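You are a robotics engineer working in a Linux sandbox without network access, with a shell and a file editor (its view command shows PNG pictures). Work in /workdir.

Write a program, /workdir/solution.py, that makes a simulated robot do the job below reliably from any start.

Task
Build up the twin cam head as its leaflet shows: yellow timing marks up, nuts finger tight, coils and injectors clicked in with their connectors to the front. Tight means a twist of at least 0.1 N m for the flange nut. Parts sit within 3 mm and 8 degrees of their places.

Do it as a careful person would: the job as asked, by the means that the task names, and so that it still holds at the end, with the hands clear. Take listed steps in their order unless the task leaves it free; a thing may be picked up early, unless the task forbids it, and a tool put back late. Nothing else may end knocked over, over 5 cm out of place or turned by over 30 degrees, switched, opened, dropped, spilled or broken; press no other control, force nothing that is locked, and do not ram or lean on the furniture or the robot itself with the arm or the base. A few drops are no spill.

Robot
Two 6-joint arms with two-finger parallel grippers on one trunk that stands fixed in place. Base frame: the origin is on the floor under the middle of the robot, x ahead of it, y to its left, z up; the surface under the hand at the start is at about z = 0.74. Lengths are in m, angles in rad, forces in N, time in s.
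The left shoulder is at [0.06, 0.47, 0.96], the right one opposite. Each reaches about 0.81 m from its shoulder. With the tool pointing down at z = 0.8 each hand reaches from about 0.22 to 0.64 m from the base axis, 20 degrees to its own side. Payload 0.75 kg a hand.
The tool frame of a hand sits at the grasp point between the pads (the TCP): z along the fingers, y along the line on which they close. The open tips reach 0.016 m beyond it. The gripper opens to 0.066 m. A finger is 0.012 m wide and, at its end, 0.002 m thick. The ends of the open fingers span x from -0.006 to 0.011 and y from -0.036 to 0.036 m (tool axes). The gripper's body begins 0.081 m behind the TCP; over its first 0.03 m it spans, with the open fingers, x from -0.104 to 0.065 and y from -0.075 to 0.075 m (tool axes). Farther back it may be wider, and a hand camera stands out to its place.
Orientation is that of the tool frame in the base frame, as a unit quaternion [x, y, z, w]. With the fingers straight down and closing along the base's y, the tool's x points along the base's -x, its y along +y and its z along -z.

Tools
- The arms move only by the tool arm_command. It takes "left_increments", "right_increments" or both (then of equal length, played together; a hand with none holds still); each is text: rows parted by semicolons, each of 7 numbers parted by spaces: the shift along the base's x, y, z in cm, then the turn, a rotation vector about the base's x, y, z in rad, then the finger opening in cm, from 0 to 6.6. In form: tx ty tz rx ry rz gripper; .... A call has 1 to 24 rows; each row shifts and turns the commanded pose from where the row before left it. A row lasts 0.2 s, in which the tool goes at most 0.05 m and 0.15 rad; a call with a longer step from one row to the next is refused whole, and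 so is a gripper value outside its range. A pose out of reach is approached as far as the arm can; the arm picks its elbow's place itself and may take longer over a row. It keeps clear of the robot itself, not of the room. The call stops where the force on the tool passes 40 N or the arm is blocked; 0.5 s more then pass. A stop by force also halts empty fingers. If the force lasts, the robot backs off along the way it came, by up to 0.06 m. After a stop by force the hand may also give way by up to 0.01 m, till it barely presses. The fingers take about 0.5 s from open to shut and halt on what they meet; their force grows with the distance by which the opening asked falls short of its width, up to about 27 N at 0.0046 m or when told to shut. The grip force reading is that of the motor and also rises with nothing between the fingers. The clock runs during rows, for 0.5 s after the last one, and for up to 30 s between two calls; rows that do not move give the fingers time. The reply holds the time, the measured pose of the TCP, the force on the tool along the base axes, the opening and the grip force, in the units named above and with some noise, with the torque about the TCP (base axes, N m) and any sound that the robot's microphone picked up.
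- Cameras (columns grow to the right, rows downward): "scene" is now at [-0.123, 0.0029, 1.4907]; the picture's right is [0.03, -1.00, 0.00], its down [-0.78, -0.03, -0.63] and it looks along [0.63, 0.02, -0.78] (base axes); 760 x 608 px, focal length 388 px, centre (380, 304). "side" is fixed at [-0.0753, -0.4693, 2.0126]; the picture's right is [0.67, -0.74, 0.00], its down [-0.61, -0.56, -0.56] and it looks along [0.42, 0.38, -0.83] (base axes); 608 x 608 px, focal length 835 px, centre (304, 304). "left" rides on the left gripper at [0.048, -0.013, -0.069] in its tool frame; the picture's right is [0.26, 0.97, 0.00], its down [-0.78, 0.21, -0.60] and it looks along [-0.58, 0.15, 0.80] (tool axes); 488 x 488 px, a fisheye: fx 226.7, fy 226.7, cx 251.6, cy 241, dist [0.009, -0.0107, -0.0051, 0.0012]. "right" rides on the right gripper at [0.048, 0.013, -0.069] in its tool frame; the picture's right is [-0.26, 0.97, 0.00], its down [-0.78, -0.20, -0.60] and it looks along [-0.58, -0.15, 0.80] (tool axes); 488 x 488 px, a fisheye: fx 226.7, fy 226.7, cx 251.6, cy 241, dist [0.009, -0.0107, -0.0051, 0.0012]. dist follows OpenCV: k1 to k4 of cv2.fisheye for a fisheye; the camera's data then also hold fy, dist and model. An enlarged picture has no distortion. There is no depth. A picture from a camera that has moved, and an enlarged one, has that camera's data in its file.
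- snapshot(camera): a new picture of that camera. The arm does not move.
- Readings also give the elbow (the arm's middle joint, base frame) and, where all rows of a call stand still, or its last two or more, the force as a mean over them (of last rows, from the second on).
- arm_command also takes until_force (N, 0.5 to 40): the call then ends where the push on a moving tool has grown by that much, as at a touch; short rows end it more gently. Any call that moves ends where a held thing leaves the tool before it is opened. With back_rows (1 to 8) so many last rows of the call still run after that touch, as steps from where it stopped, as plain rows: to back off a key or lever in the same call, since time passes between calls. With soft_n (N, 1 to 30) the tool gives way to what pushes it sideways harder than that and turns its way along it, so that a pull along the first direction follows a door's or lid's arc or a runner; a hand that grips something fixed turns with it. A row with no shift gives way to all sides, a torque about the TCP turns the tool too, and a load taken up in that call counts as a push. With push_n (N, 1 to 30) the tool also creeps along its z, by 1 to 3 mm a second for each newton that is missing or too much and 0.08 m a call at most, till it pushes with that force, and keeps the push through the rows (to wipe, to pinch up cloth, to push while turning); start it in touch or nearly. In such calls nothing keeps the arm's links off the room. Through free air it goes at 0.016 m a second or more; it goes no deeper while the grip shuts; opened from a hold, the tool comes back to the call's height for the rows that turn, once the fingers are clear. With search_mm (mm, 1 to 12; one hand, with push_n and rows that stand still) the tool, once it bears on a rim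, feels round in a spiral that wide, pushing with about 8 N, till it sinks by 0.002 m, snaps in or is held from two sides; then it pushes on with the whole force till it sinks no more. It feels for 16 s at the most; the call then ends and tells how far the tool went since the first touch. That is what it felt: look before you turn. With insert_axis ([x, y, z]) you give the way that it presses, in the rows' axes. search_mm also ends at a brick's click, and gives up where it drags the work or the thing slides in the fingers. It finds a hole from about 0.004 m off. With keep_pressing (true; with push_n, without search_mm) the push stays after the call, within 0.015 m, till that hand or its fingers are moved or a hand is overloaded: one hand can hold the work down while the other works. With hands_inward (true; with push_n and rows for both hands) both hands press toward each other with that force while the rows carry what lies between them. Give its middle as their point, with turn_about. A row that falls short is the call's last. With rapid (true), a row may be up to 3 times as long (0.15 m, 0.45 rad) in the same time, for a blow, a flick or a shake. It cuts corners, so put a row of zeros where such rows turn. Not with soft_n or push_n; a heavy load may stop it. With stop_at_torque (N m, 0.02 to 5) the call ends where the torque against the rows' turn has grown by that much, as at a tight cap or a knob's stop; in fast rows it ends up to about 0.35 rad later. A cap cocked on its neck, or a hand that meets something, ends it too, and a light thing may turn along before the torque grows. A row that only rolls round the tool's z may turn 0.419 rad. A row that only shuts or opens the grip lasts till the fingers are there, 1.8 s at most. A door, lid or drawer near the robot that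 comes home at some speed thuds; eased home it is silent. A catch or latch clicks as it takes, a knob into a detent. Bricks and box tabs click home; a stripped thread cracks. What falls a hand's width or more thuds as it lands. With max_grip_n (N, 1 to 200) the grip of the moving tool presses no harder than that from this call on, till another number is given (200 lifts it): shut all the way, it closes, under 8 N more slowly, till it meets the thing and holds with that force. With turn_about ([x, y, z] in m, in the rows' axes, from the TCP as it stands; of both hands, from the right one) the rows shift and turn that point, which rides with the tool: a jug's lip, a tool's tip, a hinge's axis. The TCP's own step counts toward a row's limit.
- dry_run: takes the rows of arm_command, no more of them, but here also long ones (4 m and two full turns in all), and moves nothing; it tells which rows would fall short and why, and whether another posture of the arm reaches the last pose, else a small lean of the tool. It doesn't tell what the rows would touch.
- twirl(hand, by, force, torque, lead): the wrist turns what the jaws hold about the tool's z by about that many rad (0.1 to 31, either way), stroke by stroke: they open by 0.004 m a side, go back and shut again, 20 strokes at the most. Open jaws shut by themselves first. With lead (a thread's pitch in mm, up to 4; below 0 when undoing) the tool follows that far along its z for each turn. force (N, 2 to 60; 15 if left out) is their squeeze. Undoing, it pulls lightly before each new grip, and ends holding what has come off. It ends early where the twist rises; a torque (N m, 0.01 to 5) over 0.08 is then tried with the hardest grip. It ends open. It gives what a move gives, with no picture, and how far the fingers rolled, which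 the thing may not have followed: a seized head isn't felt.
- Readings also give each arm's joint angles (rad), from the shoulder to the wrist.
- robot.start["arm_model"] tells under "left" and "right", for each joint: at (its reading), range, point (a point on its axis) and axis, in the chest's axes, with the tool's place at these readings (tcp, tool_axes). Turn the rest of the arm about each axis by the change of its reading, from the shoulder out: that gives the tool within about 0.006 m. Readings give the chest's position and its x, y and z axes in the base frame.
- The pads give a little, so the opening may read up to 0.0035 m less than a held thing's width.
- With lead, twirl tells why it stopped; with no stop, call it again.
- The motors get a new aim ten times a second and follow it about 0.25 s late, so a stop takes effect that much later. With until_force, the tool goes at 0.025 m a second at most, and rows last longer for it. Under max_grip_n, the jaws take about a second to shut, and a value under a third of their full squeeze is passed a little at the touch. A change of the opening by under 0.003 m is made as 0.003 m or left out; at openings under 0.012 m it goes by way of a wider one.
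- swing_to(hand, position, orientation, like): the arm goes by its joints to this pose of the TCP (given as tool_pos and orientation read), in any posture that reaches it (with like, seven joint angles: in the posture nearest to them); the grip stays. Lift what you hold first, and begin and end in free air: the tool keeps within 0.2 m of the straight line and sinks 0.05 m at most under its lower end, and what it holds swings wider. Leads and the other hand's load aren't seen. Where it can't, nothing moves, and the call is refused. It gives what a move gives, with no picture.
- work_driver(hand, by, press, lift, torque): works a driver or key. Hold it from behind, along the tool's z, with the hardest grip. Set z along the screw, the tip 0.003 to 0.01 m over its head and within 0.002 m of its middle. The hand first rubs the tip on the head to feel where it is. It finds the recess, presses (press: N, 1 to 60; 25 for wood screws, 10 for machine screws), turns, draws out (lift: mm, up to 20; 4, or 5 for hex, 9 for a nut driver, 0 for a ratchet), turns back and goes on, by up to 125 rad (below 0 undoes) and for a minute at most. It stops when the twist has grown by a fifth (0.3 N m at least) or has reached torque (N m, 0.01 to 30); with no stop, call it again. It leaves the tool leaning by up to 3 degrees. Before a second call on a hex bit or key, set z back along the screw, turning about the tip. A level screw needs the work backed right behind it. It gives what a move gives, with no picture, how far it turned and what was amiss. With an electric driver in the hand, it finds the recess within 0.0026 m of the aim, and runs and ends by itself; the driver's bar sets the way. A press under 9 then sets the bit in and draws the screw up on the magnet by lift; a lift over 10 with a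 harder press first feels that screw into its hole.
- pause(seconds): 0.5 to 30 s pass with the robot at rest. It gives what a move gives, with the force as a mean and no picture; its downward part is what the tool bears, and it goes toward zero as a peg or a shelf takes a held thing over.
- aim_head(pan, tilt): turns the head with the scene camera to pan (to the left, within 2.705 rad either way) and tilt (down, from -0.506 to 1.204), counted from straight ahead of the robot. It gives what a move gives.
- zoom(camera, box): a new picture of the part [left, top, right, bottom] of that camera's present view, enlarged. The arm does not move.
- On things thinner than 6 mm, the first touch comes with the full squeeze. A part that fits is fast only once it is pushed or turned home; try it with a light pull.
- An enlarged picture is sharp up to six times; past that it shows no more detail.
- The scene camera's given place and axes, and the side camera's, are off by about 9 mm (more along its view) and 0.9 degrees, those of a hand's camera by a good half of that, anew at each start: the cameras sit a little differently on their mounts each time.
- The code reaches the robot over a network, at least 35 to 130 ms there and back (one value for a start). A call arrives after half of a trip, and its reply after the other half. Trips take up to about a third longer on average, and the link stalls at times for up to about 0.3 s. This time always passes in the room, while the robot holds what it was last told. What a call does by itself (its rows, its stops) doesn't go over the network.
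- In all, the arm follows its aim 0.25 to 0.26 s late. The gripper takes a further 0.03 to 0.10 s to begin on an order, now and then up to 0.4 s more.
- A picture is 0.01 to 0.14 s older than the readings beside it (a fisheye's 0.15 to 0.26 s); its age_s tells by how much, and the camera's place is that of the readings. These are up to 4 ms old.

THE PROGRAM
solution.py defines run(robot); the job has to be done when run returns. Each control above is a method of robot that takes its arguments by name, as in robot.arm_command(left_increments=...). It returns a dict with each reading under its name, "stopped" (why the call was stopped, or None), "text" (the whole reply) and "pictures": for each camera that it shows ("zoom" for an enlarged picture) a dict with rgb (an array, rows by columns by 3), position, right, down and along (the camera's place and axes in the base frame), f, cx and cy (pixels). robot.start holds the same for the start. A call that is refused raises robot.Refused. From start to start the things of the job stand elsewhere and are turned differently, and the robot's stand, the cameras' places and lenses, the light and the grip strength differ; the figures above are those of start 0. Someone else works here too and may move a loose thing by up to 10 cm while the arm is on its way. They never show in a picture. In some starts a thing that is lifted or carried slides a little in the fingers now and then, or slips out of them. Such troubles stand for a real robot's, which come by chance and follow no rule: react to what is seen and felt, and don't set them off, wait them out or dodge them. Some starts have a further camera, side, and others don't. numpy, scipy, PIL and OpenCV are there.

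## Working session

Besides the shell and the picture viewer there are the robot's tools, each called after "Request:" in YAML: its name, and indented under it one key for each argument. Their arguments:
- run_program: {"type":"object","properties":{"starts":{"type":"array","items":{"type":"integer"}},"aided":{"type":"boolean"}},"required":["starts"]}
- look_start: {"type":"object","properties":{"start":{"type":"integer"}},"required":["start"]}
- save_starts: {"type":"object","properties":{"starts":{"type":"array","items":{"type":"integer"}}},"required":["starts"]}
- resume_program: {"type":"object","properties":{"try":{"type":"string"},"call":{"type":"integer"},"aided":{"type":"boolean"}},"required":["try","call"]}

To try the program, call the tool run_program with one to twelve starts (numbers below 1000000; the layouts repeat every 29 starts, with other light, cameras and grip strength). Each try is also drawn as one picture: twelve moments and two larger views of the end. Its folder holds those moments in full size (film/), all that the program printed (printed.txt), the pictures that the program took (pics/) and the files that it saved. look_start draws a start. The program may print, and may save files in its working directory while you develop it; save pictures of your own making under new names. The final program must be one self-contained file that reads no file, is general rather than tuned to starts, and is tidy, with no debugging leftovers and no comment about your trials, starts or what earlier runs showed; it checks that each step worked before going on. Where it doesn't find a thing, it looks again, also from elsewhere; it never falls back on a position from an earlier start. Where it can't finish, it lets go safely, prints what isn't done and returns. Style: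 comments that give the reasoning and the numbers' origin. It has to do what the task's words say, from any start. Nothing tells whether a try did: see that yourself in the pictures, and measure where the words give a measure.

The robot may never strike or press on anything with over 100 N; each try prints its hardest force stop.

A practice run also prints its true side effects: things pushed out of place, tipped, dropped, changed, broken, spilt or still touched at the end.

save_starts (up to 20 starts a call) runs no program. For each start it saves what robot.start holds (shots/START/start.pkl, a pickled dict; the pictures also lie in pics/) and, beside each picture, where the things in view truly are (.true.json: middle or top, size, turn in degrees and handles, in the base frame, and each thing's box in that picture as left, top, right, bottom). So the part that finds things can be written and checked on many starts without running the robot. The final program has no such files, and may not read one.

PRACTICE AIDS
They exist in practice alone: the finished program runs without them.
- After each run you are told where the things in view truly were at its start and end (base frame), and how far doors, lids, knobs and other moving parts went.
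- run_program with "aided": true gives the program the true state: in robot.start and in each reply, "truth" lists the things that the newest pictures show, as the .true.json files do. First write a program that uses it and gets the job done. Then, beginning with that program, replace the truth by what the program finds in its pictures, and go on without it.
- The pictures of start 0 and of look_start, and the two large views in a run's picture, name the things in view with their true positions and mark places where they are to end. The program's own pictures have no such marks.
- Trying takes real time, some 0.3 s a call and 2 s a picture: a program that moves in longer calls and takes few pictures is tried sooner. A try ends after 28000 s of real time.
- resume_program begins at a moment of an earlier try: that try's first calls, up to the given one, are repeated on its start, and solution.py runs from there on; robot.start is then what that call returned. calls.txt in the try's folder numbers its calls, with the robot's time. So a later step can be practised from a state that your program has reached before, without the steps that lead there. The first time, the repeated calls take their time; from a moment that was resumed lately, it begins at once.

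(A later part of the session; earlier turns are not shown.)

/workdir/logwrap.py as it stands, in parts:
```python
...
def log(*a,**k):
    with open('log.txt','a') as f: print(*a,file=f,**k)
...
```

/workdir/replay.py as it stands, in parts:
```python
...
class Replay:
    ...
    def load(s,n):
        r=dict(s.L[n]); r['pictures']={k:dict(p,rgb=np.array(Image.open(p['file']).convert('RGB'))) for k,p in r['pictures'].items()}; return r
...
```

Request:
run_program:
  starts: [0,3,4]

```text
start 0: the program ran to its end; ended at 1003 s after 593 calls; force stops 0; side effects: twin nut3 is still touched; picture: runs/041_start0/film.png
truly, at the start (base frame, m): bucket tappet middle [0.525, 0.325, 0.755], turned -90.0 degrees; bucket tappet middle [0.525, 0.377, 0.755], turned -90.0 degrees; bucket tappet middle [0.525, 0.429, 0.755], turned -90.0 degrees; bucket tappet middle [0.525, 0.481, 0.755], turned -90.0 degrees; bucket tappet middle [0.581, 0.325, 0.755], turned -90.0 degrees; bucket tappet middle [0.581, 0.377, 0.755], turned -90.0 degrees; bucket tappet middle [0.581, 0.429, 0.755], turned -90.0 degrees; bucket tappet middle [0.581, 0.481, 0.755], turned -90.0 degrees; blue banded camshaft middle [0.619, -0.18, 0.773], turned -90.0 degrees; red banded camshaft middle [0.683, -0.18, 0.773], turned -90.0 degrees; bearing bridge middle [0.46, -0.064, 0.749], turned -8.0 degrees; bearing bridge middle [0.545, -0.1, 0.749], turned 2.0 degrees; flange nut middle [0.435, -0.249, 0.746], turned -79.0 degrees; flange nut middle [0.452, -0.297, 0.746], turned -50.0 degrees; flange nut middle [0.5, -0.233, 0.746], turned -56.0 degrees; flange nut middle [0.385, -0.308, 0.746], turned -127.0 degrees
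truly, at the end (base frame, m): bucket tappet middle [0.55, 0.063, 0.823], turned -90.0 degrees; bucket tappet middle [0.55, 0.099, 0.823], turned -165.0 degrees; bucket tappet middle [0.55, 0.151, 0.823], turned -119.0 degrees; bucket tappet middle [0.55, 0.187, 0.823], turned -179.0 degrees; bucket tappet middle [0.64, 0.063, 0.823], turned -75.0 degrees; bucket tappet middle [0.64, 0.099, 0.823], turned -104.0 degrees; bucket tappet middle [0.64, 0.151, 0.823], turned -149.0 degrees; bucket tappet middle [0.64, 0.187, 0.823], turned -105.0 degrees; blue banded camshaft middle [0.55, 0.13, 0.85], turned -90.0 degrees; red banded camshaft middle [0.64, 0.13, 0.85], turned -90.0 degrees; bearing bridge middle [0.595, 0.03, 0.859], turned 90.0 degrees; bearing bridge middle [0.595, 0.22, 0.859], turned 90.0 degrees; flange nut middle [0.435, -0.249, 0.746], turned -79.0 degrees; flange nut middle [0.452, -0.297, 0.746], turned -50.0 degrees; flange nut middle [0.5, -0.233, 0.746], turned -56.0 degrees; flange nut middle [0.281, 0.444, 0.925], turned -101.0 degrees
trouble: fit_nut (70, -95) the left arm does not reach [666.  30. 891.] call 576
trouble: fit_nut (70, -95) the nut is nowhere to be seen call 583
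trouble: fit_nut (70, -95) the nut is nowhere to be seen call 588
trouble: fit_nut (70, -95) the nut is nowhere to be seen call 593
Traceback (most recent call last):
  File "solution.py", line 1952, in run
    try: experiment(Logged(robot))
         ~~~~~~~~~~^^^^^^^^^^^^^^^
  File "solution.py", line 1930, in experiment
    c=Job(robot); c.survey(); c.calibrate(); checkpoint(c,'cal'); whole(c)
                                                                  ~~~~~^^^
  File "solution.py", line 1927, in whole
    c.do(*s); checkpoint(c,'s%02d'%k)
    ~~~~^^^^
  File "solution.py", line 1899, in do
    raise Trouble(f"the {part.name} could not be fitted")
<run_path>.Trouble: the nut could not be fitted

start 3: the program ran to its end; ended at 944 s after 526 calls; force stops 2, the hardest at 50 N; side effects: twin nut2 is still touched; picture: runs/041_start3/film.png
truly, at the start (base frame, m): bucket tappet middle [0.525, 0.325, 0.755], turned -90.0 degrees; bucket tappet middle [0.525, 0.377, 0.755], turned -90.0 degrees; bucket tappet middle [0.525, 0.429, 0.755], turned -90.0 degrees; bucket tappet middle [0.525, 0.481, 0.755], turned -90.0 degrees; bucket tappet middle [0.581, 0.325, 0.755], turned -90.0 degrees; bucket tappet middle [0.581, 0.377, 0.755], turned -90.0 degrees; bucket tappet middle [0.581, 0.429, 0.755], turned -90.0 degrees; bucket tappet middle [0.581, 0.481, 0.755], turned -90.0 degrees; blue banded camshaft middle [0.619, -0.18, 0.773], turned -90.0 degrees; red banded camshaft middle [0.683, -0.18, 0.773], turned -90.0 degrees; bearing bridge middle [0.425, -0.143, 0.749], turned 4.0 degrees; bearing bridge middle [0.485, -0.119, 0.749], turned 3.0 degrees; flange nut middle [0.562, -0.177, 0.746], turned -108.0 degrees;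 flange nut middle [0.56, -0.288, 0.746], turned -100.0 degrees; flange nut middle [0.471, -0.276, 0.746], turned -98.0 degrees; flange nut middle [0.495, -0.321, 0.746], turned -88.0 degrees
truly, at the end (base frame, m): bucket tappet middle [0.55, 0.063, 0.823], turned -165.0 degrees; bucket tappet middle [0.55, 0.099, 0.823], turned -91.0 degrees; bucket tappet middle [0.55, 0.151, 0.823], turned -121.0 degrees; bucket tappet middle [0.55, 0.187, 0.823], turned 180.0 degrees; bucket tappet middle [0.64, 0.063, 0.823], turned -92.0 degrees; bucket tappet middle [0.64, 0.099, 0.823], turned -106.0 degrees; bucket tappet middle [0.64, 0.151, 0.823], turned -148.0 degrees; bucket tappet middle [0.64, 0.187, 0.823], turned -104.0 degrees; blue banded camshaft middle [0.55, 0.13, 0.85], turned -90.0 degrees; red banded camshaft middle [0.64, 0.131, 0.85], turned -90.0 degrees; bearing bridge middle [0.595, 0.03, 0.859], turned 90.0 degrees; bearing bridge middle [0.595, 0.22, 0.859], turned 90.0 degrees; flange nut middle [0.562, -0.177, 0.746], turned -108.0 degrees; flange nut middle [0.56, -0.288, 0.746], turned -100.0 degrees; flange nut middle [0.286, 0.43, 0.927], turned -100.0 degrees; flange nut middle [0.495, -0.321, 0.746], turned -88.0 degrees
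 (70, -95) the right arm was stopped on its way call 524
Traceback (most recent call last):
  File "solution.py", line 1891, in do
    return step(part, place)
  File "solution.py", line 1799, in fit_nut
    self.take(nut, [], [nut_grasp(np.clip(tilt, 15, 52))])
    ~~~~~~~~~^^^^^^^^^^^^^^^^^^^^^^^^^^^^^^^^^^^^^^^^^^^^^
  File "solution.py", line 1597, in take
    self.hand_over(part)
    ~~~~~~~~~~~~~~^^^^^^
  File "solution.py", line 1588, in hand_over
    self.set_down(arm, self.best_turn(arm, part, spot, grasp)[0])
    ~~~~~~~~~~~~~^^^^^^^^^^^^^^^^^^^^^^^^^^^^^^^^^^^^^^^^^^^^^^^^
  File "solution.py", line 1565, in set_down
    travel(arm, shift(z=14) @ T @ inv(part.T), self.others())
    ~~~~~~^^^^^^^^^^^^^^^^^^^^^^^^^^^^^^^^^^^^^^^^^^^^^^^^^^^
  File "solution.py", line 1198, in travel
    return arm.go(*stops, goal, **options)
           ~~~~~~^^^^^^^^^^^^^^^^^^^^^^^^^
  File "solution.py", line 978, in go
    return self.follow(poses, **options)
           ~~~~~~~~~~~^^^^^^^^^^^^^^^^^^
  File "solution.py", line 961, in follow
    raise Trouble(f"the {self.side} arm was stopped on its way")
<run_path>.Trouble: the right arm was stopped on its way

During handling of the above exception, another exception occurred:

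Traceback (most recent call last):
  File "solution.py", line 1952, in run
    try: experiment(Logged(robot))
         ~~~~~~~~~~^^^^^^^^^^^^^^^
  File "solution.py", line 1930, in experiment
    c=Job(robot); c.survey(); c.calibrate(); checkpoint(c,'cal'); whole(c)
                                                                  ~~~~~^^^
  File "solution.py", line 1927, in whole
    c.do(*s); checkpoint(c,'s%02d'%k)
    ~~~~^^^^
  File "solution.py", line 1898, in do
    self.set_down(arm, self.best_turn(arm, arm.held, self.free_spot(arm.held), inv(arm.held.T))[0])
    ~~~~~~~~~~~~~^^^^^^^^^^^^^^^^^^^^^^^^^^^^^^^^^^^^^^^^^^^^^^^^^^^^^^^^^^^^^^^^^^^^^^^^^^^^^^^^^^
  File "solution.py", line 1565, in set_down
    travel(arm, shift(z=14) @ T @ inv(part.T), self.others())
    ~~~~~~^^^^^^^^^^^^^^^^^^^^^^^^^^^^^^^^^^^^^^^^^^^^^^^^^^^
  File "solution.py", line 1198, in travel
    return arm.go(*stops, goal, **options)
           ~~~~~~^^^^^^^^^^^^^^^^^^^^^^^^^
  File "solution.py", line 978, in go
    return self.follow(poses, **options)
           ~~~~~~~~~~~^^^^^^^^^^^^^^^^^^
  File "solution.py", line 961, in follow
    raise Trouble(f"the {self.side} arm was stopped on its way")
<run_path>.Trouble: the right arm was stopped on its way

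start 4: the program ran to its end; ended at 991 s after 538 calls; force stops 0; side effects: none; picture: runs/041_start4/film.png
truly, at the start (base frame, m): bucket tappet middle [0.525, 0.325, 0.755], turned -90.0 degrees; bucket tappet middle [0.525, 0.377, 0.755], turned -90.0 degrees; bucket tappet middle [0.525, 0.429, 0.755], turned -90.0 degrees; bucket tappet middle [0.525, 0.481, 0.755], turned -90.0 degrees; bucket tappet middle [0.581, 0.325, 0.755], turned -90.0 degrees; bucket tappet middle [0.581, 0.377, 0.755], turned -90.0 degrees; bucket tappet middle [0.581, 0.429, 0.755], turned -90.0 degrees; bucket tappet middle [0.581, 0.481, 0.755], turned -90.0 degrees; blue banded camshaft middle [0.619, -0.18, 0.773], turned -90.0 degrees; red banded camshaft middle [0.683, -0.18, 0.773], turned -90.0 degrees; bearing bridge middle [0.447, -0.023, 0.749], turned -8.0 degrees; bearing bridge middle [0.55, -0.105, 0.749], turned 0.0 degrees; flange nut middle [0.454, -0.212, 0.746], turned -63.0 degrees; flange nut middle [0.563, -0.345, 0.746], turned -70.0 degrees; flange nut middle [0.47, -0.273, 0.746], turned -112.0 degrees; flange nut middle [0.561, -0.29, 0.746], turned -56.0 degrees
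truly, at the end (base frame, m): bucket tappet middle [0.55, 0.063, 0.823], turned -89.0 degrees; bucket tappet middle [0.55, 0.099, 0.823], turned -165.0 degrees; bucket tappet middle [0.55, 0.151, 0.823], turned -119.0 degrees; bucket tappet middle [0.55, 0.187, 0.823], turned -166.0 degrees; bucket tappet middle [0.64, 0.063, 0.823], turned -73.0 degrees; bucket tappet middle [0.64, 0.099, 0.823], turned -177.0 degrees; bucket tappet middle [0.64, 0.151, 0.823], turned -74.0 degrees; bucket tappet middle [0.64, 0.187, 0.823], turned -120.0 degrees; blue banded camshaft middle [0.55, 0.13, 0.85], turned -90.0 degrees; red banded camshaft middle [0.64, 0.131, 0.85], turned -90.0 degrees; bearing bridge middle [0.595, 0.03, 0.859], turned 90.0 degrees; bearing bridge middle [0.595, 0.22, 0.859], turned 90.0 degrees; flange nut middle [0.321, 0.003, 0.746], turned -30.0 degrees; flange nut middle [0.563, -0.345, 0.746], turned -70.0 degrees; flange nut middle [0.47, -0.273, 0.746], turned -112.0 degrees; flange nut middle [0.561, -0.29, 0.746], turned -56.0 degrees
trouble: fit_nut (70, -95) the fingers missed the nut call 490
trouble: fit_nut (70, -95) the fingers missed the nut call 506
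trouble: fit_nut (70, -95) the fingers missed the nut call 522
trouble: fit_nut (70, -95) the fingers missed the nut call 538
Traceback (most recent call last):
  File "solution.py", line 1952, in run
    try: experiment(Logged(robot))
         ~~~~~~~~~~^^^^^^^^^^^^^^^
  File "solution.py", line 1930, in experiment
    c=Job(robot); c.survey(); c.calibrate(); checkpoint(c,'cal'); whole(c)
                                                                  ~~~~~^^^
  File "solution.py", line 1927, in whole
    c.do(*s); checkpoint(c,'s%02d'%k)
    ~~~~^^^^
  File "solution.py", line 1899, in do
    raise Trouble(f"the {part.name} could not be fitted")
<run_path>.Trouble: the nut could not be fitted
```

```bash
cd /workdir; for s in 0 3 4; do echo "## $s"; awk '/===== fit_nut/{f=1} f' runs/041_start$s/log.txt | grep -v candidate | cut -c1-190 | head -42; done
```

```text
## 0
===== fit_nut (70, -95) attempt 0 t 852.7 call 479
  [v054]  spot nut 0.75 [-0.06  0.11  0.01 -0.01  0.    6.66]
 strokes (np.float64(0.41625152431654233), 58) 45.0
 grasp nut left merit -1.05 tool [ 0.79  0.   -0.62] [4.32 0.   7.65]
 grasp nut right merit 0.87 tool [ 0.  0. -1.] [0.  0.  3.5]
  [v055]  look nut marks 0.87 part 0.53 0.61 [-0.64  0.43 -0.05  0.02  0.01 -1.2 ] hand [-0.35 -0.04  0.65 -0.11  0.07  0.  ]
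  at [ 0.01  0.16  0.39 -0.25 -0.04 -0.32]
  grip 12.3 [ 0.06 -0.36  0.05 -0.38 -0.06 -0.45] 27.1
  lifted [-0.43 -0.98 23.76 -0.66  0.18 -0.41] [-0.4 -0.4 -5. ] t 875.0 call 490
  [v056]  look nut marks 0.65 part 0.56 0.64 [-0.76  0.14  1.95 -0.89 -1.46  0.65] hand [ 0.07  0.08 -0.27  0.01 -0.06 -0.01]
   lower [-0.54  0.72  3.25 -0.23 -0.59  0.11] 1.9
   lower [-0.47  1.31  0.47 -0.19 -0.38 -0.02] 2.7
   lower [ 0.2   2.23  0.27  0.28 -0.64 -0.05] 6.0
  [v057]  spot nut 0.78 [ 0.41 -0.07  0.    0.    0.03 -1.22]
 grasp nut left merit 0.79 tool [ 0.79  0.   -0.62] [4.32 0.   7.65]
 grasp nut left merit 0.79 tool [ 0.79  0.   -0.62] [4.32 0.   7.65]
  [v058]  look nut marks 0.73 part 0.64 0.67 [-0.66  0.26  0.03 -0.01  0.04  0.15] hand [-0.06  0.06 -0.37  0.02 -0.08 -0.01]
  at [-0.15 -3.31  4.71 -0.73  0.08 -0.34]
  grip 12.1 [-0.13 -3.27  4.72 -0.83  0.09 -0.21] 26.8
  lifted [ 0.12 -5.81 31.37 -0.42  0.33 -0.34] [ 0.4 -4.8 -4.5] t 913.2 call 514
  [v059]  look nut marks 0.79 part 0.66 0.66 [-0.2   0.17 -0.04  0.01 -0.06  0.83] hand [-0.17 -0.05  0.17  0.03 -0.09 -0.08]
  go miss [ 1.45 -3.55  7.92  0.1  -0.43  0.28]
   poised [ 0.68 -0.71  6.38]
   down [ 1.45 -1.67  2.48] 1.4
   down [ 1.93 -1.96  3.03] 1.9
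  ENTER False [ 1.93 -1.96  3.03 -0.52 -1.49  0.04] call 530
  [v060]  look nut marks 0.75 part 0.65 0.68 [ 0.26  0.07 -0.06 -0.16 -0.04  0.39] hand [-0.04 -0.1   0.04  0.01 -0.06 -0.1 ]
  go miss [ 0.32 -0.01  5.18  0.03  0.33  0.3 ]
   poised [-0.36 -0.11  3.  ]
   down [ 0.59  0.02 -0.05] 1.7
   down [-0.39  0.1   0.46] 0.4
  ENTER False [-0.39  0.1   0.46  0.1  -0.24  0.09] call 540
  [v061]  look nut marks 0.73 part 0.57 0.63 [ 0.14 -0.12 -0.32 -0.26 -0.98  0.32] hand [-0.   -0.16 -0.03  0.   -0.08 -0.1 ]
  go miss [-0.11 -0.21 -6.98  0.48  0.71 -0.11]
  go miss [ 0.8  -0.65 -3.37  0.32  0.33 -0.14]
   poised [ 0.12 -0.16  5.11]
   down [-0.02 -0.02  0.16] -0.9
   down [ 0.25 -0.04  0.1 ] 1.1
  ENTER False [ 0.25 -0.04  0.1   0.   -0.45  0.15] call 557
  [v062]  look nut marks 0.78 part 0.60 0.68 [ 0.9  -0.08 -2.44  0.21 -0.71  0.65] hand [-0.15 -0.06  0.12  0.02 -0.08 -0.07]
  go miss [-0.56 -0.2  -2.38  0.46  0.54  0.12]
  go miss [-0.92 -0.72 -0.27  0.21  0.68 -0.03]
## 3
===== fit_nut (70, -95) attempt 0 t 827.8 call 453
  [v051]  spot nut 0.85 [ 0.   -0.05  0.    0.01  0.   -2.62]
 strokes (np.float64(0.5438507138199525), 58) 45.0
 grasp nut left merit -1.01 tool [ 0.79  0.   -0.62] [4.32 0.   7.65]
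 grasp nut right merit 0.83 tool [ 0.  0. -1.] [0.  0.  3.5]
  [v052]  look nut marks 0.84 part 0.56 0.63 [ 0.39 -0.01 -0.03 -0.01 -0.   -2.79] hand [-0.04 -0.02  0.09  0.01  0.04 -0.  ]
  at [-0.1  -0.6   0.94 -0.17  0.26  0.31]
  grip 12.2 [ 0.09 -0.51  0.86 -0.24  0.35  0.33] 26.7
  lifted [ 0.64  0.19 25.73 -0.13  0.32  0.27] [-1.1 -0.3 -4.7] t 849.1 call 463
  [v053]  look nut marks 0.64 part 0.69 0.67 [-0.62  0.02  0.9  -1.48 -1.52  1.71] hand [-0.05  0.14 -0.02 -0.   -0.   -0.03]
   lower [ 0.78  1.58  3.92  0.1  -0.31  0.1 ] 1.6
   lower [ 0.63  1.17  1.37 -0.03 -0.24  0.1 ] 2.6
   lower [ 1.74  2.38  1.39  0.13 -0.37  0.09] 5.0
  [v054]  spot nut 0.85 [ 0.77  0.03  0.   -0.01  0.01 -0.92]
 grasp nut left merit 0.79 tool [ 0.79  0.   -0.62] [4.32 0.   7.65]
 grasp nut left merit 0.79 tool [ 0.79  0.   -0.62] [4.32 0.   7.65]
  [v055]  look nut marks 0.61 part 0.53 0.64 [-1.31 -0.1   0.08  0.    0.03  1.71] hand [ 0.1   0.15 -0.61  0.02 -0.13 -0.  ]
  at [-1.32 -0.46  0.44 -0.27  0.26  0.08]
  grip 12.2 [-1.48  0.62  0.22  0.05  0.37  0.19] 26.9
  lifted [-0.6   1.17 24.88  0.21  0.16  0.53] [ 2.8 -7.7 -6.1] t 888.5 call 487
  [v056]  look nut marks 0.76 part 0.66 0.64 [ 0.39 -0.09 -0.26 -0.13  0.06 -1.06] hand [-0.13  0.01  0.17  0.02 -0.1  -0.02]
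  go miss [-0.65 -0.49  0.35  0.   -0.45 -0.52]
  go miss [ 0.51  0.11 -0.01 -0.13 -0.14  0.1 ]
   poised [-0.24  0.2   1.65]
   down [-0.58 -0.32 -1.7 ] 2.4
  ENTER True [-0.58 -0.32 -1.7  -0.34 -0.07  0.01] call 495
  [v057]  look nut marks 0.7 part 0.59 0.65 [ 0.39  0.07 -0.05 -0.02  0.02  0.35] hand [ 0.14 -0.01  0.01  0.04 -0.07  0.15]
  ON? [-0.04 -0.51  7.84 -0.19 -0.2   0.58]
TROUBLE the left arm does not reach [660.  40. 884.]
===== fit_nut (70, -95) attempt 1 t 902.7 call 498
  [v058]  spot nut 0.26 [-11.34  -2.73  -0.14  -0.01  -0.01 -10.21]
TROUBLE the nut is nowhere to be seen
===== fit_nut (70, -95) attempt 2 t 910.1 call 505
  [v059]  spot nut 0.38 [-11.07  -2.97  -0.14  -0.01  -0.01   1.47]
  FOUND nut [ 661.63 -678.74  740.     -0.      0.     -0.38]
 strokes (np.float64(0.37538505374698283), 58) 45.0
 grasp nut left merit -1.00 tool [ 0.79  0.   -0.62] [4.32 0.   7.65]
 grasp nut right merit 0.54 tool [ 0.34  0.   -0.94] [3.01 0.   4.59]
  [v060]  look nut marks None part 0.48 0.55 [ 0.37  0.3   0.01  0.03 -0.04  0.88] hand [-0.74 -0.45 -0.54 -0.28  0.29 -0.04]
  at [ 0.99  0.27  2.39  0.26  0.99 -0.11]
  grip 12.9 [ 0.91  0.18  2.12  0.21  1.01 -0.11] 27.0
  lifted [-0.46  0.59  3.79 -0.14  1.63 -0.04] [ 13.   -3.5 -28.2] t 938.7 call 523
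## 4
===== fit_nut (70, -95) attempt 0 t 837.9 call 454
  [v051]  spot nut 0.76 [-0.09  0.03  0.01  0.    0.01  4.8 ]
 strokes (np.float64(0.605989789202052), 56) 45.0
 grasp nut left merit -1.04 tool [ 0.79  0.   -0.62] [4.32 0.   7.65]
 grasp nut right merit 0.86 tool [ 0.  0. -1.] [0.  0.  3.5]
  [v052]  look nut marks 0.66 part 0.51 0.58 [ 0.68  0.31 -0.03  0.04  0.    3.14] hand [-0.34 -0.11  0.32 -0.09  0.03 -0.07]
  at [ 0.34  0.91  0.59  0.55 -0.49  0.06]
  grip 12.2 [ 0.5   0.74  0.67  0.64 -0.44  0.12] 33.1
  lifted [ 0.16 -1.28 22.75  0.12 -0.37  0.06] [-0.4 -0.2 -4.6] t 860.4 call 465
  [v053]  look nut marks None part 0.60 0.57 [-0.56 -0.14  0.8  -0.67 -0.24  0.03] hand [0. 0. 0. 0. 0. 0.]
   lower [ 0.56  2.55  4.73  0.48 -0.41  0.04] 2.6
   lower [ 0.7   2.38  0.29 -0.09 -0.06  0.02] 1.3
   lower [ 1.29  3.12  0.38 -0.04 -0.12  0.02] 5.9
  [v054]  spot nut 0.79 [-0.23 -0.12  0.01 -0.01  0.01 -2.01]
 grasp nut left merit 0.79 tool [ 0.79  0.   -0.62] [4.32 0.   7.65]
 grasp nut left merit 0.79 tool [ 0.79  0.   -0.62] [4.32 0.   7.65]
  [v055]  look nut marks 0.6 part 0.62 0.70 [-1.   -0.39 -0.14  0.03  0.03  1.36] hand [-0.06 -0.08  0.07  0.04  0.08  0.03]
  at [ 4.04 -4.42 11.02 -0.76 -0.19 -0.1 ]
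  grip 0.0 [ 4.16 -4.64 11.24 -0.96 -0.27 -0.04] 25.7
TROUBLE the fingers missed the nut
===== fit_nut (70, -95) attempt 1 t 900.4 call 490
  [v056]  spot nut 0.76 [ 1.07  0.4   0.01 -0.02  0.   -0.03]
 strokes (np.float64(0.6043689923181692), 56) 45.0
 grasp nut left merit 0.75 tool [ 0.79  0.   -0.62] [4.32 0.   7.65]
 grasp nut left merit 0.75 tool [ 0.79  0.   -0.62] [4.32 0.   7.65]
  [v057]  look nut marks 0.59 part 0.61 0.67 [-1.36 -0.29 -0.02  0.02  0.02 -0.22] hand [ 0.07  0.07 -0.01 -0.02 -0.01 -0.02]
  at [ 4.18 -5.03  9.45 -0.02  0.22  0.28]
  grip 0.0 [ 4.41 -6.41  9.51 -0.19  0.05 -0.12] 25.5
TROUBLE the fingers missed the nut
===== fit_nut (70, -95) attempt 2 t 931.2 call 506
  [v058]  spot nut 0.77 [ 1.39  0.25  0.01 -0.01  0.01 -0.02]
 strokes (np.float64(0.601847713714758), 56) 45.0
 grasp nut left merit 0.75 tool [ 0.79  0.   -0.62] [4.32 0.   7.65]
 grasp nut left merit 0.75 tool [ 0.79  0.   -0.62] [4.32 0.   7.65]
  [v059]  look nut marks 0.67 part 0.61 0.65 [-0.49 -0.   -0.17  0.01  0.01 -0.06] hand [ 0.24  0.1   0.74 -0.05  0.16 -0.03]
  at [ 1.27 -6.48 10.21  0.07  0.11  0.22]
  grip 0.0 [ 1.87 -7.38 10.43 -0.18 -0.08 -0.07] 26.0
TROUBLE the fingers missed the nut
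===== fit_nut (70, -95) attempt 3 t 962.2 call 522
  [v060]  spot nut 0.75 [ 0.56  0.03  0.01 -0.03  0.01 -0.05]
 strokes (np.float64(0.5990975162238544), 56) 45.0
 grasp nut left merit 0.71 tool [ 0.79  0.   -0.62] [4.32 0.   7.65]
```

```bash
cd /workdir && cat > calls.py <<'E'
import pickle,sys,numpy as np
np.set_printoptions(precision=2,suppress=True,linewidth=220)
L=pickle.load(open(f'runs/{sys.argv[1]}/log.pkl','rb')); a,b=int(sys.argv[2]),int(sys.argv[3])
for d in L:
    if a<=d['n']<=b and d['call']=='arm_command':
        side='left' if 'left_increments' in d['kw'] else 'right'
        rows=np.array([[float(v) for v in r.split()] for r in d['kw'][side+'_increments'].split(';')])
        sl=d.get('notes',{}).get('slide')
        print(d['n'],side[0],len(rows),'cmd',rows[:,:3].sum(0)*10,'pos',np.array(d[side+'_tool_pos'])*1000,'F',d[side+'_force'],'q',np.array(d[side+'_joint angles'])[[0,1,3,4,5,6]],'w %.1f'%(d[side+'_gripper_width']*1000),('want %s got %s'%(sl[0],sl[2]) if sl else ''),d['stopped'] or '',d.get('heard',''))
E
python3 calls.py 041_start4 476 490; python3 calls.py 041_start0 500 541; ls runs/041_start4/film | head -20
```

```text
477 l 20 cmd [  42.66 -443.67 -153.5 ] pos [312.1   4.1 786.7] F [-0.9, 5.0, 3.2] q [ 1.37  0.81  1.55 -1.19  0.96  2.17] w 27.7   
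480 l 5 cmd [ -1.18  -1.27 -11.97] pos [311.8   3.5 775. ] F [-1.1, 6.9, 3.0] q [ 1.37  0.85  1.52 -1.19  0.97  2.2 ] w 27.7   
481 l 4 cmd [ 4.3   0.73 -8.41] pos [313.7   2.  773.9] F [-1.2, 5.7, 5.2] q [ 1.37  0.85  1.52 -1.2   0.97  2.2 ] w 27.7 want [-0.52 -0.91 -8.2 ] got [ 1.85 -1.59 -1.02]  
482 l 4 cmd [-6.09  1.89 -4.96] pos [313.7   2.  773.9] F [-2.1, 5.8, 3.9] q [ 1.37  0.85  1.52 -1.2   0.97  2.2 ] w 27.7 want [-2.36  0.69 -7.58] got [0. 0. 0.]  
483 l 4 cmd [ 0.15 -1.93  0.12] pos [314.6   0.8 772.8] F [-1.7, 6.5, 3.5] q [ 1.36  0.86  1.51 -1.2   0.96  2.2 ] w 27.7 want [-2.36  0.69 -7.58] got [ 0.93 -1.21 -1.12]  
484 l 4 cmd [-1.62  3.09 -4.94] pos [314.6   0.8 772.8] F [-0.3, 5.1, 4.4] q [ 1.36  0.86  1.51 -1.2   0.96  2.2 ] w 27.7 want [-3.29  1.89 -6.91] got [0. 0. 0.]  
485 l 4 cmd [-0.61  0.24 -1.23] pos [314.6   0.8 772.8] F [-1.9, 5.1, 3.7] q [ 1.36  0.86  1.51 -1.2   0.96  2.2 ] w 27.7 want [-3.29  1.89 -6.91] got [0. 0. 0.]  
486 l 4 cmd [ 0.53 -3.38  0.94] pos [315.3  -1.6 772.2] F [-1.1, 7.6, 3.3] q [ 1.36  0.87  1.5  -1.19  0.97  2.19] w 27.7 want [-3.29  1.89 -6.91] got [ 0.62 -2.4  -0.56]  
487 l 4 cmd [-1.67  4.1  -3.45] pos [315.4  -1.7 772.3] F [0.0, -2.1, 1.6] q [ 1.36  0.87  1.5  -1.19  0.97  2.2 ] w 27.7 want [-3.91  4.29 -6.58] got [ 0.13 -0.13  0.05]  
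488 l 3 cmd [0. 0. 0.] pos [315.5  -1.8 772.5] F [0.3, -2.1, 1.9] q [ 1.36  0.87  1.5  -1.2   0.97  2.2 ] w 0.0   
489 l 3 cmd [0. 0. 0.] pos [315.4  -1.2 771.9] F [-0.7, 0.9, 3.1] q [ 1.36  0.87  1.5  -1.19  0.97  2.2 ] w 25.8   
490 l 7 cmd [ 4.53 -5.46 46.96] pos [316.3  -5.6 804.7] F [0.8, -3.6, -4.7] q [ 1.36  0.8   1.49 -1.14  0.99  2.11] w 25.8   
500 r 20 cmd [ -62.07 -453.08  135.49] pos [ 276.9 -436.3  944.1] F [2.8, 1.2, 0.1] q [ 0.14 -0.4   2.37  0.02  1.15 -0.06] w 26.4   
502 l 20 cmd [  33.88 -451.45 -150.62] pos [326.3  -0.2 791.7] F [-1.8, 7.5, 3.1] q [ 1.35  0.83  1.51 -1.22  0.97  2.15] w 27.7   
505 l 6 cmd [ -0.42  -1.31 -13.74] pos [326.   -0.8 779.1] F [-1.0, 6.4, 3.9] q [ 1.35  0.86  1.51 -1.24  0.96  2.19] w 27.7   
506 l 4 cmd [ 2.15  1.71 -8.71] pos [325.7  -1.2 771.1] F [-1.5, 5.3, 3.2] q [ 1.35  0.87  1.51 -1.26  0.95  2.21] w 27.7 want [ 0.64  0.2  -8.37] got [-0.31 -0.34 -7.92]  
507 l 3 cmd [-0.15  1.09 -3.95] pos [325.8  -1.5 770.5] F [-0.8, 3.1, 3.3] q [ 1.35  0.87  1.51 -1.26  0.95  2.21] w 27.7 want [ 0.95  0.54 -3.62] got [ 0.15 -0.26 -0.56]  
508 l 3 cmd [-0.57  3.09 -3.86] pos [325.8  -1.5 770.5] F [-0.5, 2.7, 2.8] q [ 1.35  0.87  1.51 -1.26  0.95  2.21] w 27.7 want [ 0.8   0.81 -3.28] got [0. 0. 0.]  
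509 l 3 cmd [-0.53 -0.76 -0.31] pos [325.8  -1.5 770.5] F [-0.4, 3.4, 3.4] q [ 1.35  0.87  1.51 -1.26  0.95  2.21] w 27.7 want [ 0.8   0.81 -3.28] got [0. 0. 0.]  
510 l 3 cmd [ 1.03 -3.19  2.51] pos [326.2  -3.8 770.9] F [-2.1, 8.3, 2.4] q [ 1.35  0.88  1.49 -1.25  0.95  2.2 ] w 27.7 want [ 0.8   0.81 -3.28] got [ 0.44 -2.52  0.33]  
511 l 3 cmd [-0.8   3.92 -3.73] pos [326.4  -4.1 771.2] F [-1.0, 0.6, 1.6] q [ 1.35  0.88  1.49 -1.26  0.95  2.21] w 27.7 want [ 0.37  3.32 -3.48] got [ 0.25 -0.3   0.31]  
512 l 3 cmd [-0.06  0.55 -0.68] pos [326.4  -3.8 769.8] F [-0.5, 3.2, 3.9] q [ 1.35  0.88  1.49 -1.26  0.95  2.21] w 27.7 want [ 0.11  3.62 -3.67] got [-0.04  0.31 -1.41]  
513 l 3 cmd [0. 0. 0.] pos [326.4  -3.8 769.8] F [-1.0, 1.6, 2.6] q [ 1.35  0.88  1.49 -1.26  0.95  2.21] w 12.1   
514 l 7 cmd [ 2.17 -4.89 41.53] pos [326.8  -6.1 796.6] F [0.4, -4.8, -4.5] q [ 1.35  0.83  1.5  -1.21  0.97  2.13] w 12.1   
515 l 21 cmd [334.11  40.02 117.31] pos [660.3  28.9 916.6] F [-14.4, 11.2, -0.2] q [ 0.63  1.04  0.59  0.01  0.61 -0.02] w 12.1   
518 l 5 cmd [-0.22  0.93 13.78] pos [660.1  27.5 917.9] F [14.3, -11.5, -0.2] q [ 0.63  1.04  0.58  0.02  0.61 -0.04] w 12.1   
519 l 4 cmd [-4.36 -4.01 -6.95] pos [657.   29.2 905.8] F [2.9, -1.2, -2.7] q [ 0.63  1.03  0.64  0.03  0.57 -0.04] w 12.1 want [-1.45  3.55 -9.67] got [ -3.16   1.9  -12.19]  
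520 l 3 cmd [-1.03 -1.45 -4.04] pos [657.7  29.1 905.2] F [15.6, -10.2, -1.0] q [ 0.63  1.03  0.65  0.03  0.56 -0.04] w 12.1 want [ 1.71  1.65 -2.5 ] got [ 0.8  -0.02 -0.51]  
521 l 3 cmd [ 4.23  5.82 -1.37] pos [657.4  28.7 905.2] F [3.8, -3.6, -0.9] q [ 0.63  1.03  0.65  0.04  0.56 -0.06] w 12.1 want [ 0.91  1.67 -2.5 ] got [-0.26 -0.47 -0.02]  
522 l 3 cmd [ 0.85  0.69 -2.91] pos [658.5  29.5 905.7] F [3.6, -2.9, -1.2] q [ 0.63  1.03  0.65  0.04  0.56 -0.06] w 12.1 want [ 1.17  2.14 -2.5 ] got [1.13 0.79 0.54]  
523 l 3 cmd [-2.18 -3.43  5.41] pos [658.3  30.5 905.4] F [-6.2, 5.2, -2.9] q [ 0.63  1.03  0.65  0.04  0.57 -0.06] w 12.1 want [ 0.03  1.35 -2.5 ] got [-0.3   1.16 -0.36]  
524 l 3 cmd [-1.16 -0.23 -2.25] pos [658.7  30.2 906. ] F [3.2, -1.7, -1.9] q [ 0.63  1.03  0.65  0.04  0.56 -0.06] w 12.1 want [ 0.33  0.19 -2.5 ] got [ 0.4  -0.28  0.64]  
525 l 3 cmd [ 0.48  0.97 -0.41] pos [658.9  30.1 906.3] F [6.1, -4.9, -1.1] q [ 0.63  1.03  0.65  0.04  0.56 -0.06] w 12.1 want [-0.07  0.47 -2.53] got [ 0.21 -0.1   0.29]  
526 l 3 cmd [-0.45 -0.48 -0.65] pos [659.2  29.9 906.4] F [14.8, -9.9, -0.7] q [ 0.63  1.03  0.65  0.04  0.56 -0.06] w 12.1 want [-0.28  0.57 -2.71] got [ 0.39 -0.25  0.2 ]  
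527 l 3 cmd [-0.34 -0.5  -0.59] pos [659.1  30.3 906.2] F [11.1, -7.8, -1.3] q [ 0.63  1.03  0.65  0.04  0.56 -0.05] w 12.1 want [-0.67  0.82 -2.83] got [-0.    0.37 -0.23]  
528 l 3 cmd [ 0.61  1.05 -0.81] pos [659.1  30.1 906.3] F [8.4, -7.0, -0.6] q [ 0.63  1.03  0.65  0.04  0.56 -0.05] w 12.1 want [-0.67  0.45 -2.69] got [ 0.01 -0.26  0.1 ]  
529 l 4 cmd [  0.96   0.79 -13.2 ] pos [659.6  29.2 902.3] F [7.8, -5.0, 1.4] q [ 0.63  1.03  0.67  0.04  0.52 -0.06] w 12.1 want [-0.41  0.43 -9.38] got [ 0.77 -0.96 -3.9 ]  
530 l 3 cmd [-0.06 -0.51 -3.34] pos [660.   28.9 902.8] F [3.2, -2.2, 1.9] q [ 0.63  1.03  0.67  0.04  0.52 -0.06] w 12.1 want [-0.87  1.   -5.48] got [ 0.48 -0.28  0.56]  
531 l 5 cmd [ 2.62  2.58 33.14] pos [658.1  31.3 913.1] F [-4.7, 2.3, -3.4] q [ 0.62  1.03  0.61  0.05  0.61 -0.06] w 12.1   
534 l 4 cmd [ -1.15   0.74 -10.6 ] pos [659.   31.1 915.3] F [-0.4, -0.4, 0.1] q [ 0.62  1.03  0.61  0.05  0.61 -0.06] w 12.1   
535 l 4 cmd [-1.16 -0.65 -6.07] pos [656.9  30.1 905.1] F [8.8, -7.3, -0.2] q [ 0.62  1.03  0.65  0.07  0.57 -0.08] w 12.1 want [-0.32  0.01 -8.03] got [ -2.06  -0.89 -10.12]  
536 l 3 cmd [-1.54 -2.74 -8.38] pos [657.7  30.2 903.4] F [10.0, -7.0, 0.3] q [ 0.62  1.03  0.66  0.07  0.56 -0.08] w 12.1 want [ 1.74  0.91 -2.5 ] got [ 0.94  0.2  -1.69]  
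537 l 3 cmd [-0.46 -1.14 -0.83] pos [657.9  30.6 903.3] F [-7.8, 6.1, -0.1] q [ 0.62  1.03  0.66  0.06  0.56 -0.08] w 12.1 want [ 0.81  0.71 -1.57] got [ 0.35  0.36 -0.13]  
538 l 3 cmd [-0.32 -0.53  0.22] pos [658.1  30.8 903. ] F [-4.0, 2.8, 0.7] q [ 0.62  1.03  0.66  0.06  0.56 -0.07] w 12.1 want [ 0.45  0.35 -1.45] got [ 0.09  0.23 -0.24]  
539 l 4 cmd [  0.54   1.5  -10.13] pos [658.8  30.9 899.9] F [4.8, -1.5, 1.7] q [ 0.62  1.03  0.67  0.06  0.53 -0.07] w 12.1 want [ 0.21  0.07 -6.  ] got [ 0.94  0.13 -3.05]  
540 l 3 cmd [-0.08 -0.13  4.57] pos [658.1  30.8 900.5] F [-13.8, 10.8, 0.4] q [ 0.62  1.03  0.67  0.05  0.55 -0.07] w 12.1 want [-0.35 -0.01 -3.  ] got [-0.98  0.08  0.51]  
541 l 6 cmd [ 3.48  2.31 29.95] pos [657.9  30.6 912.8] F [-5.6, 3.6, -3.5] q [ 0.62  1.03  0.61  0.07  0.61 -0.08] w 12.1   
00_0s.png
01_37s.png
02_83s.png
03_125s.png
04_178s.png
05_247s.png
06_315s.png
07_444s.png
08_614s.png
09_757s.png
10_888s.png
11_991s.png
```

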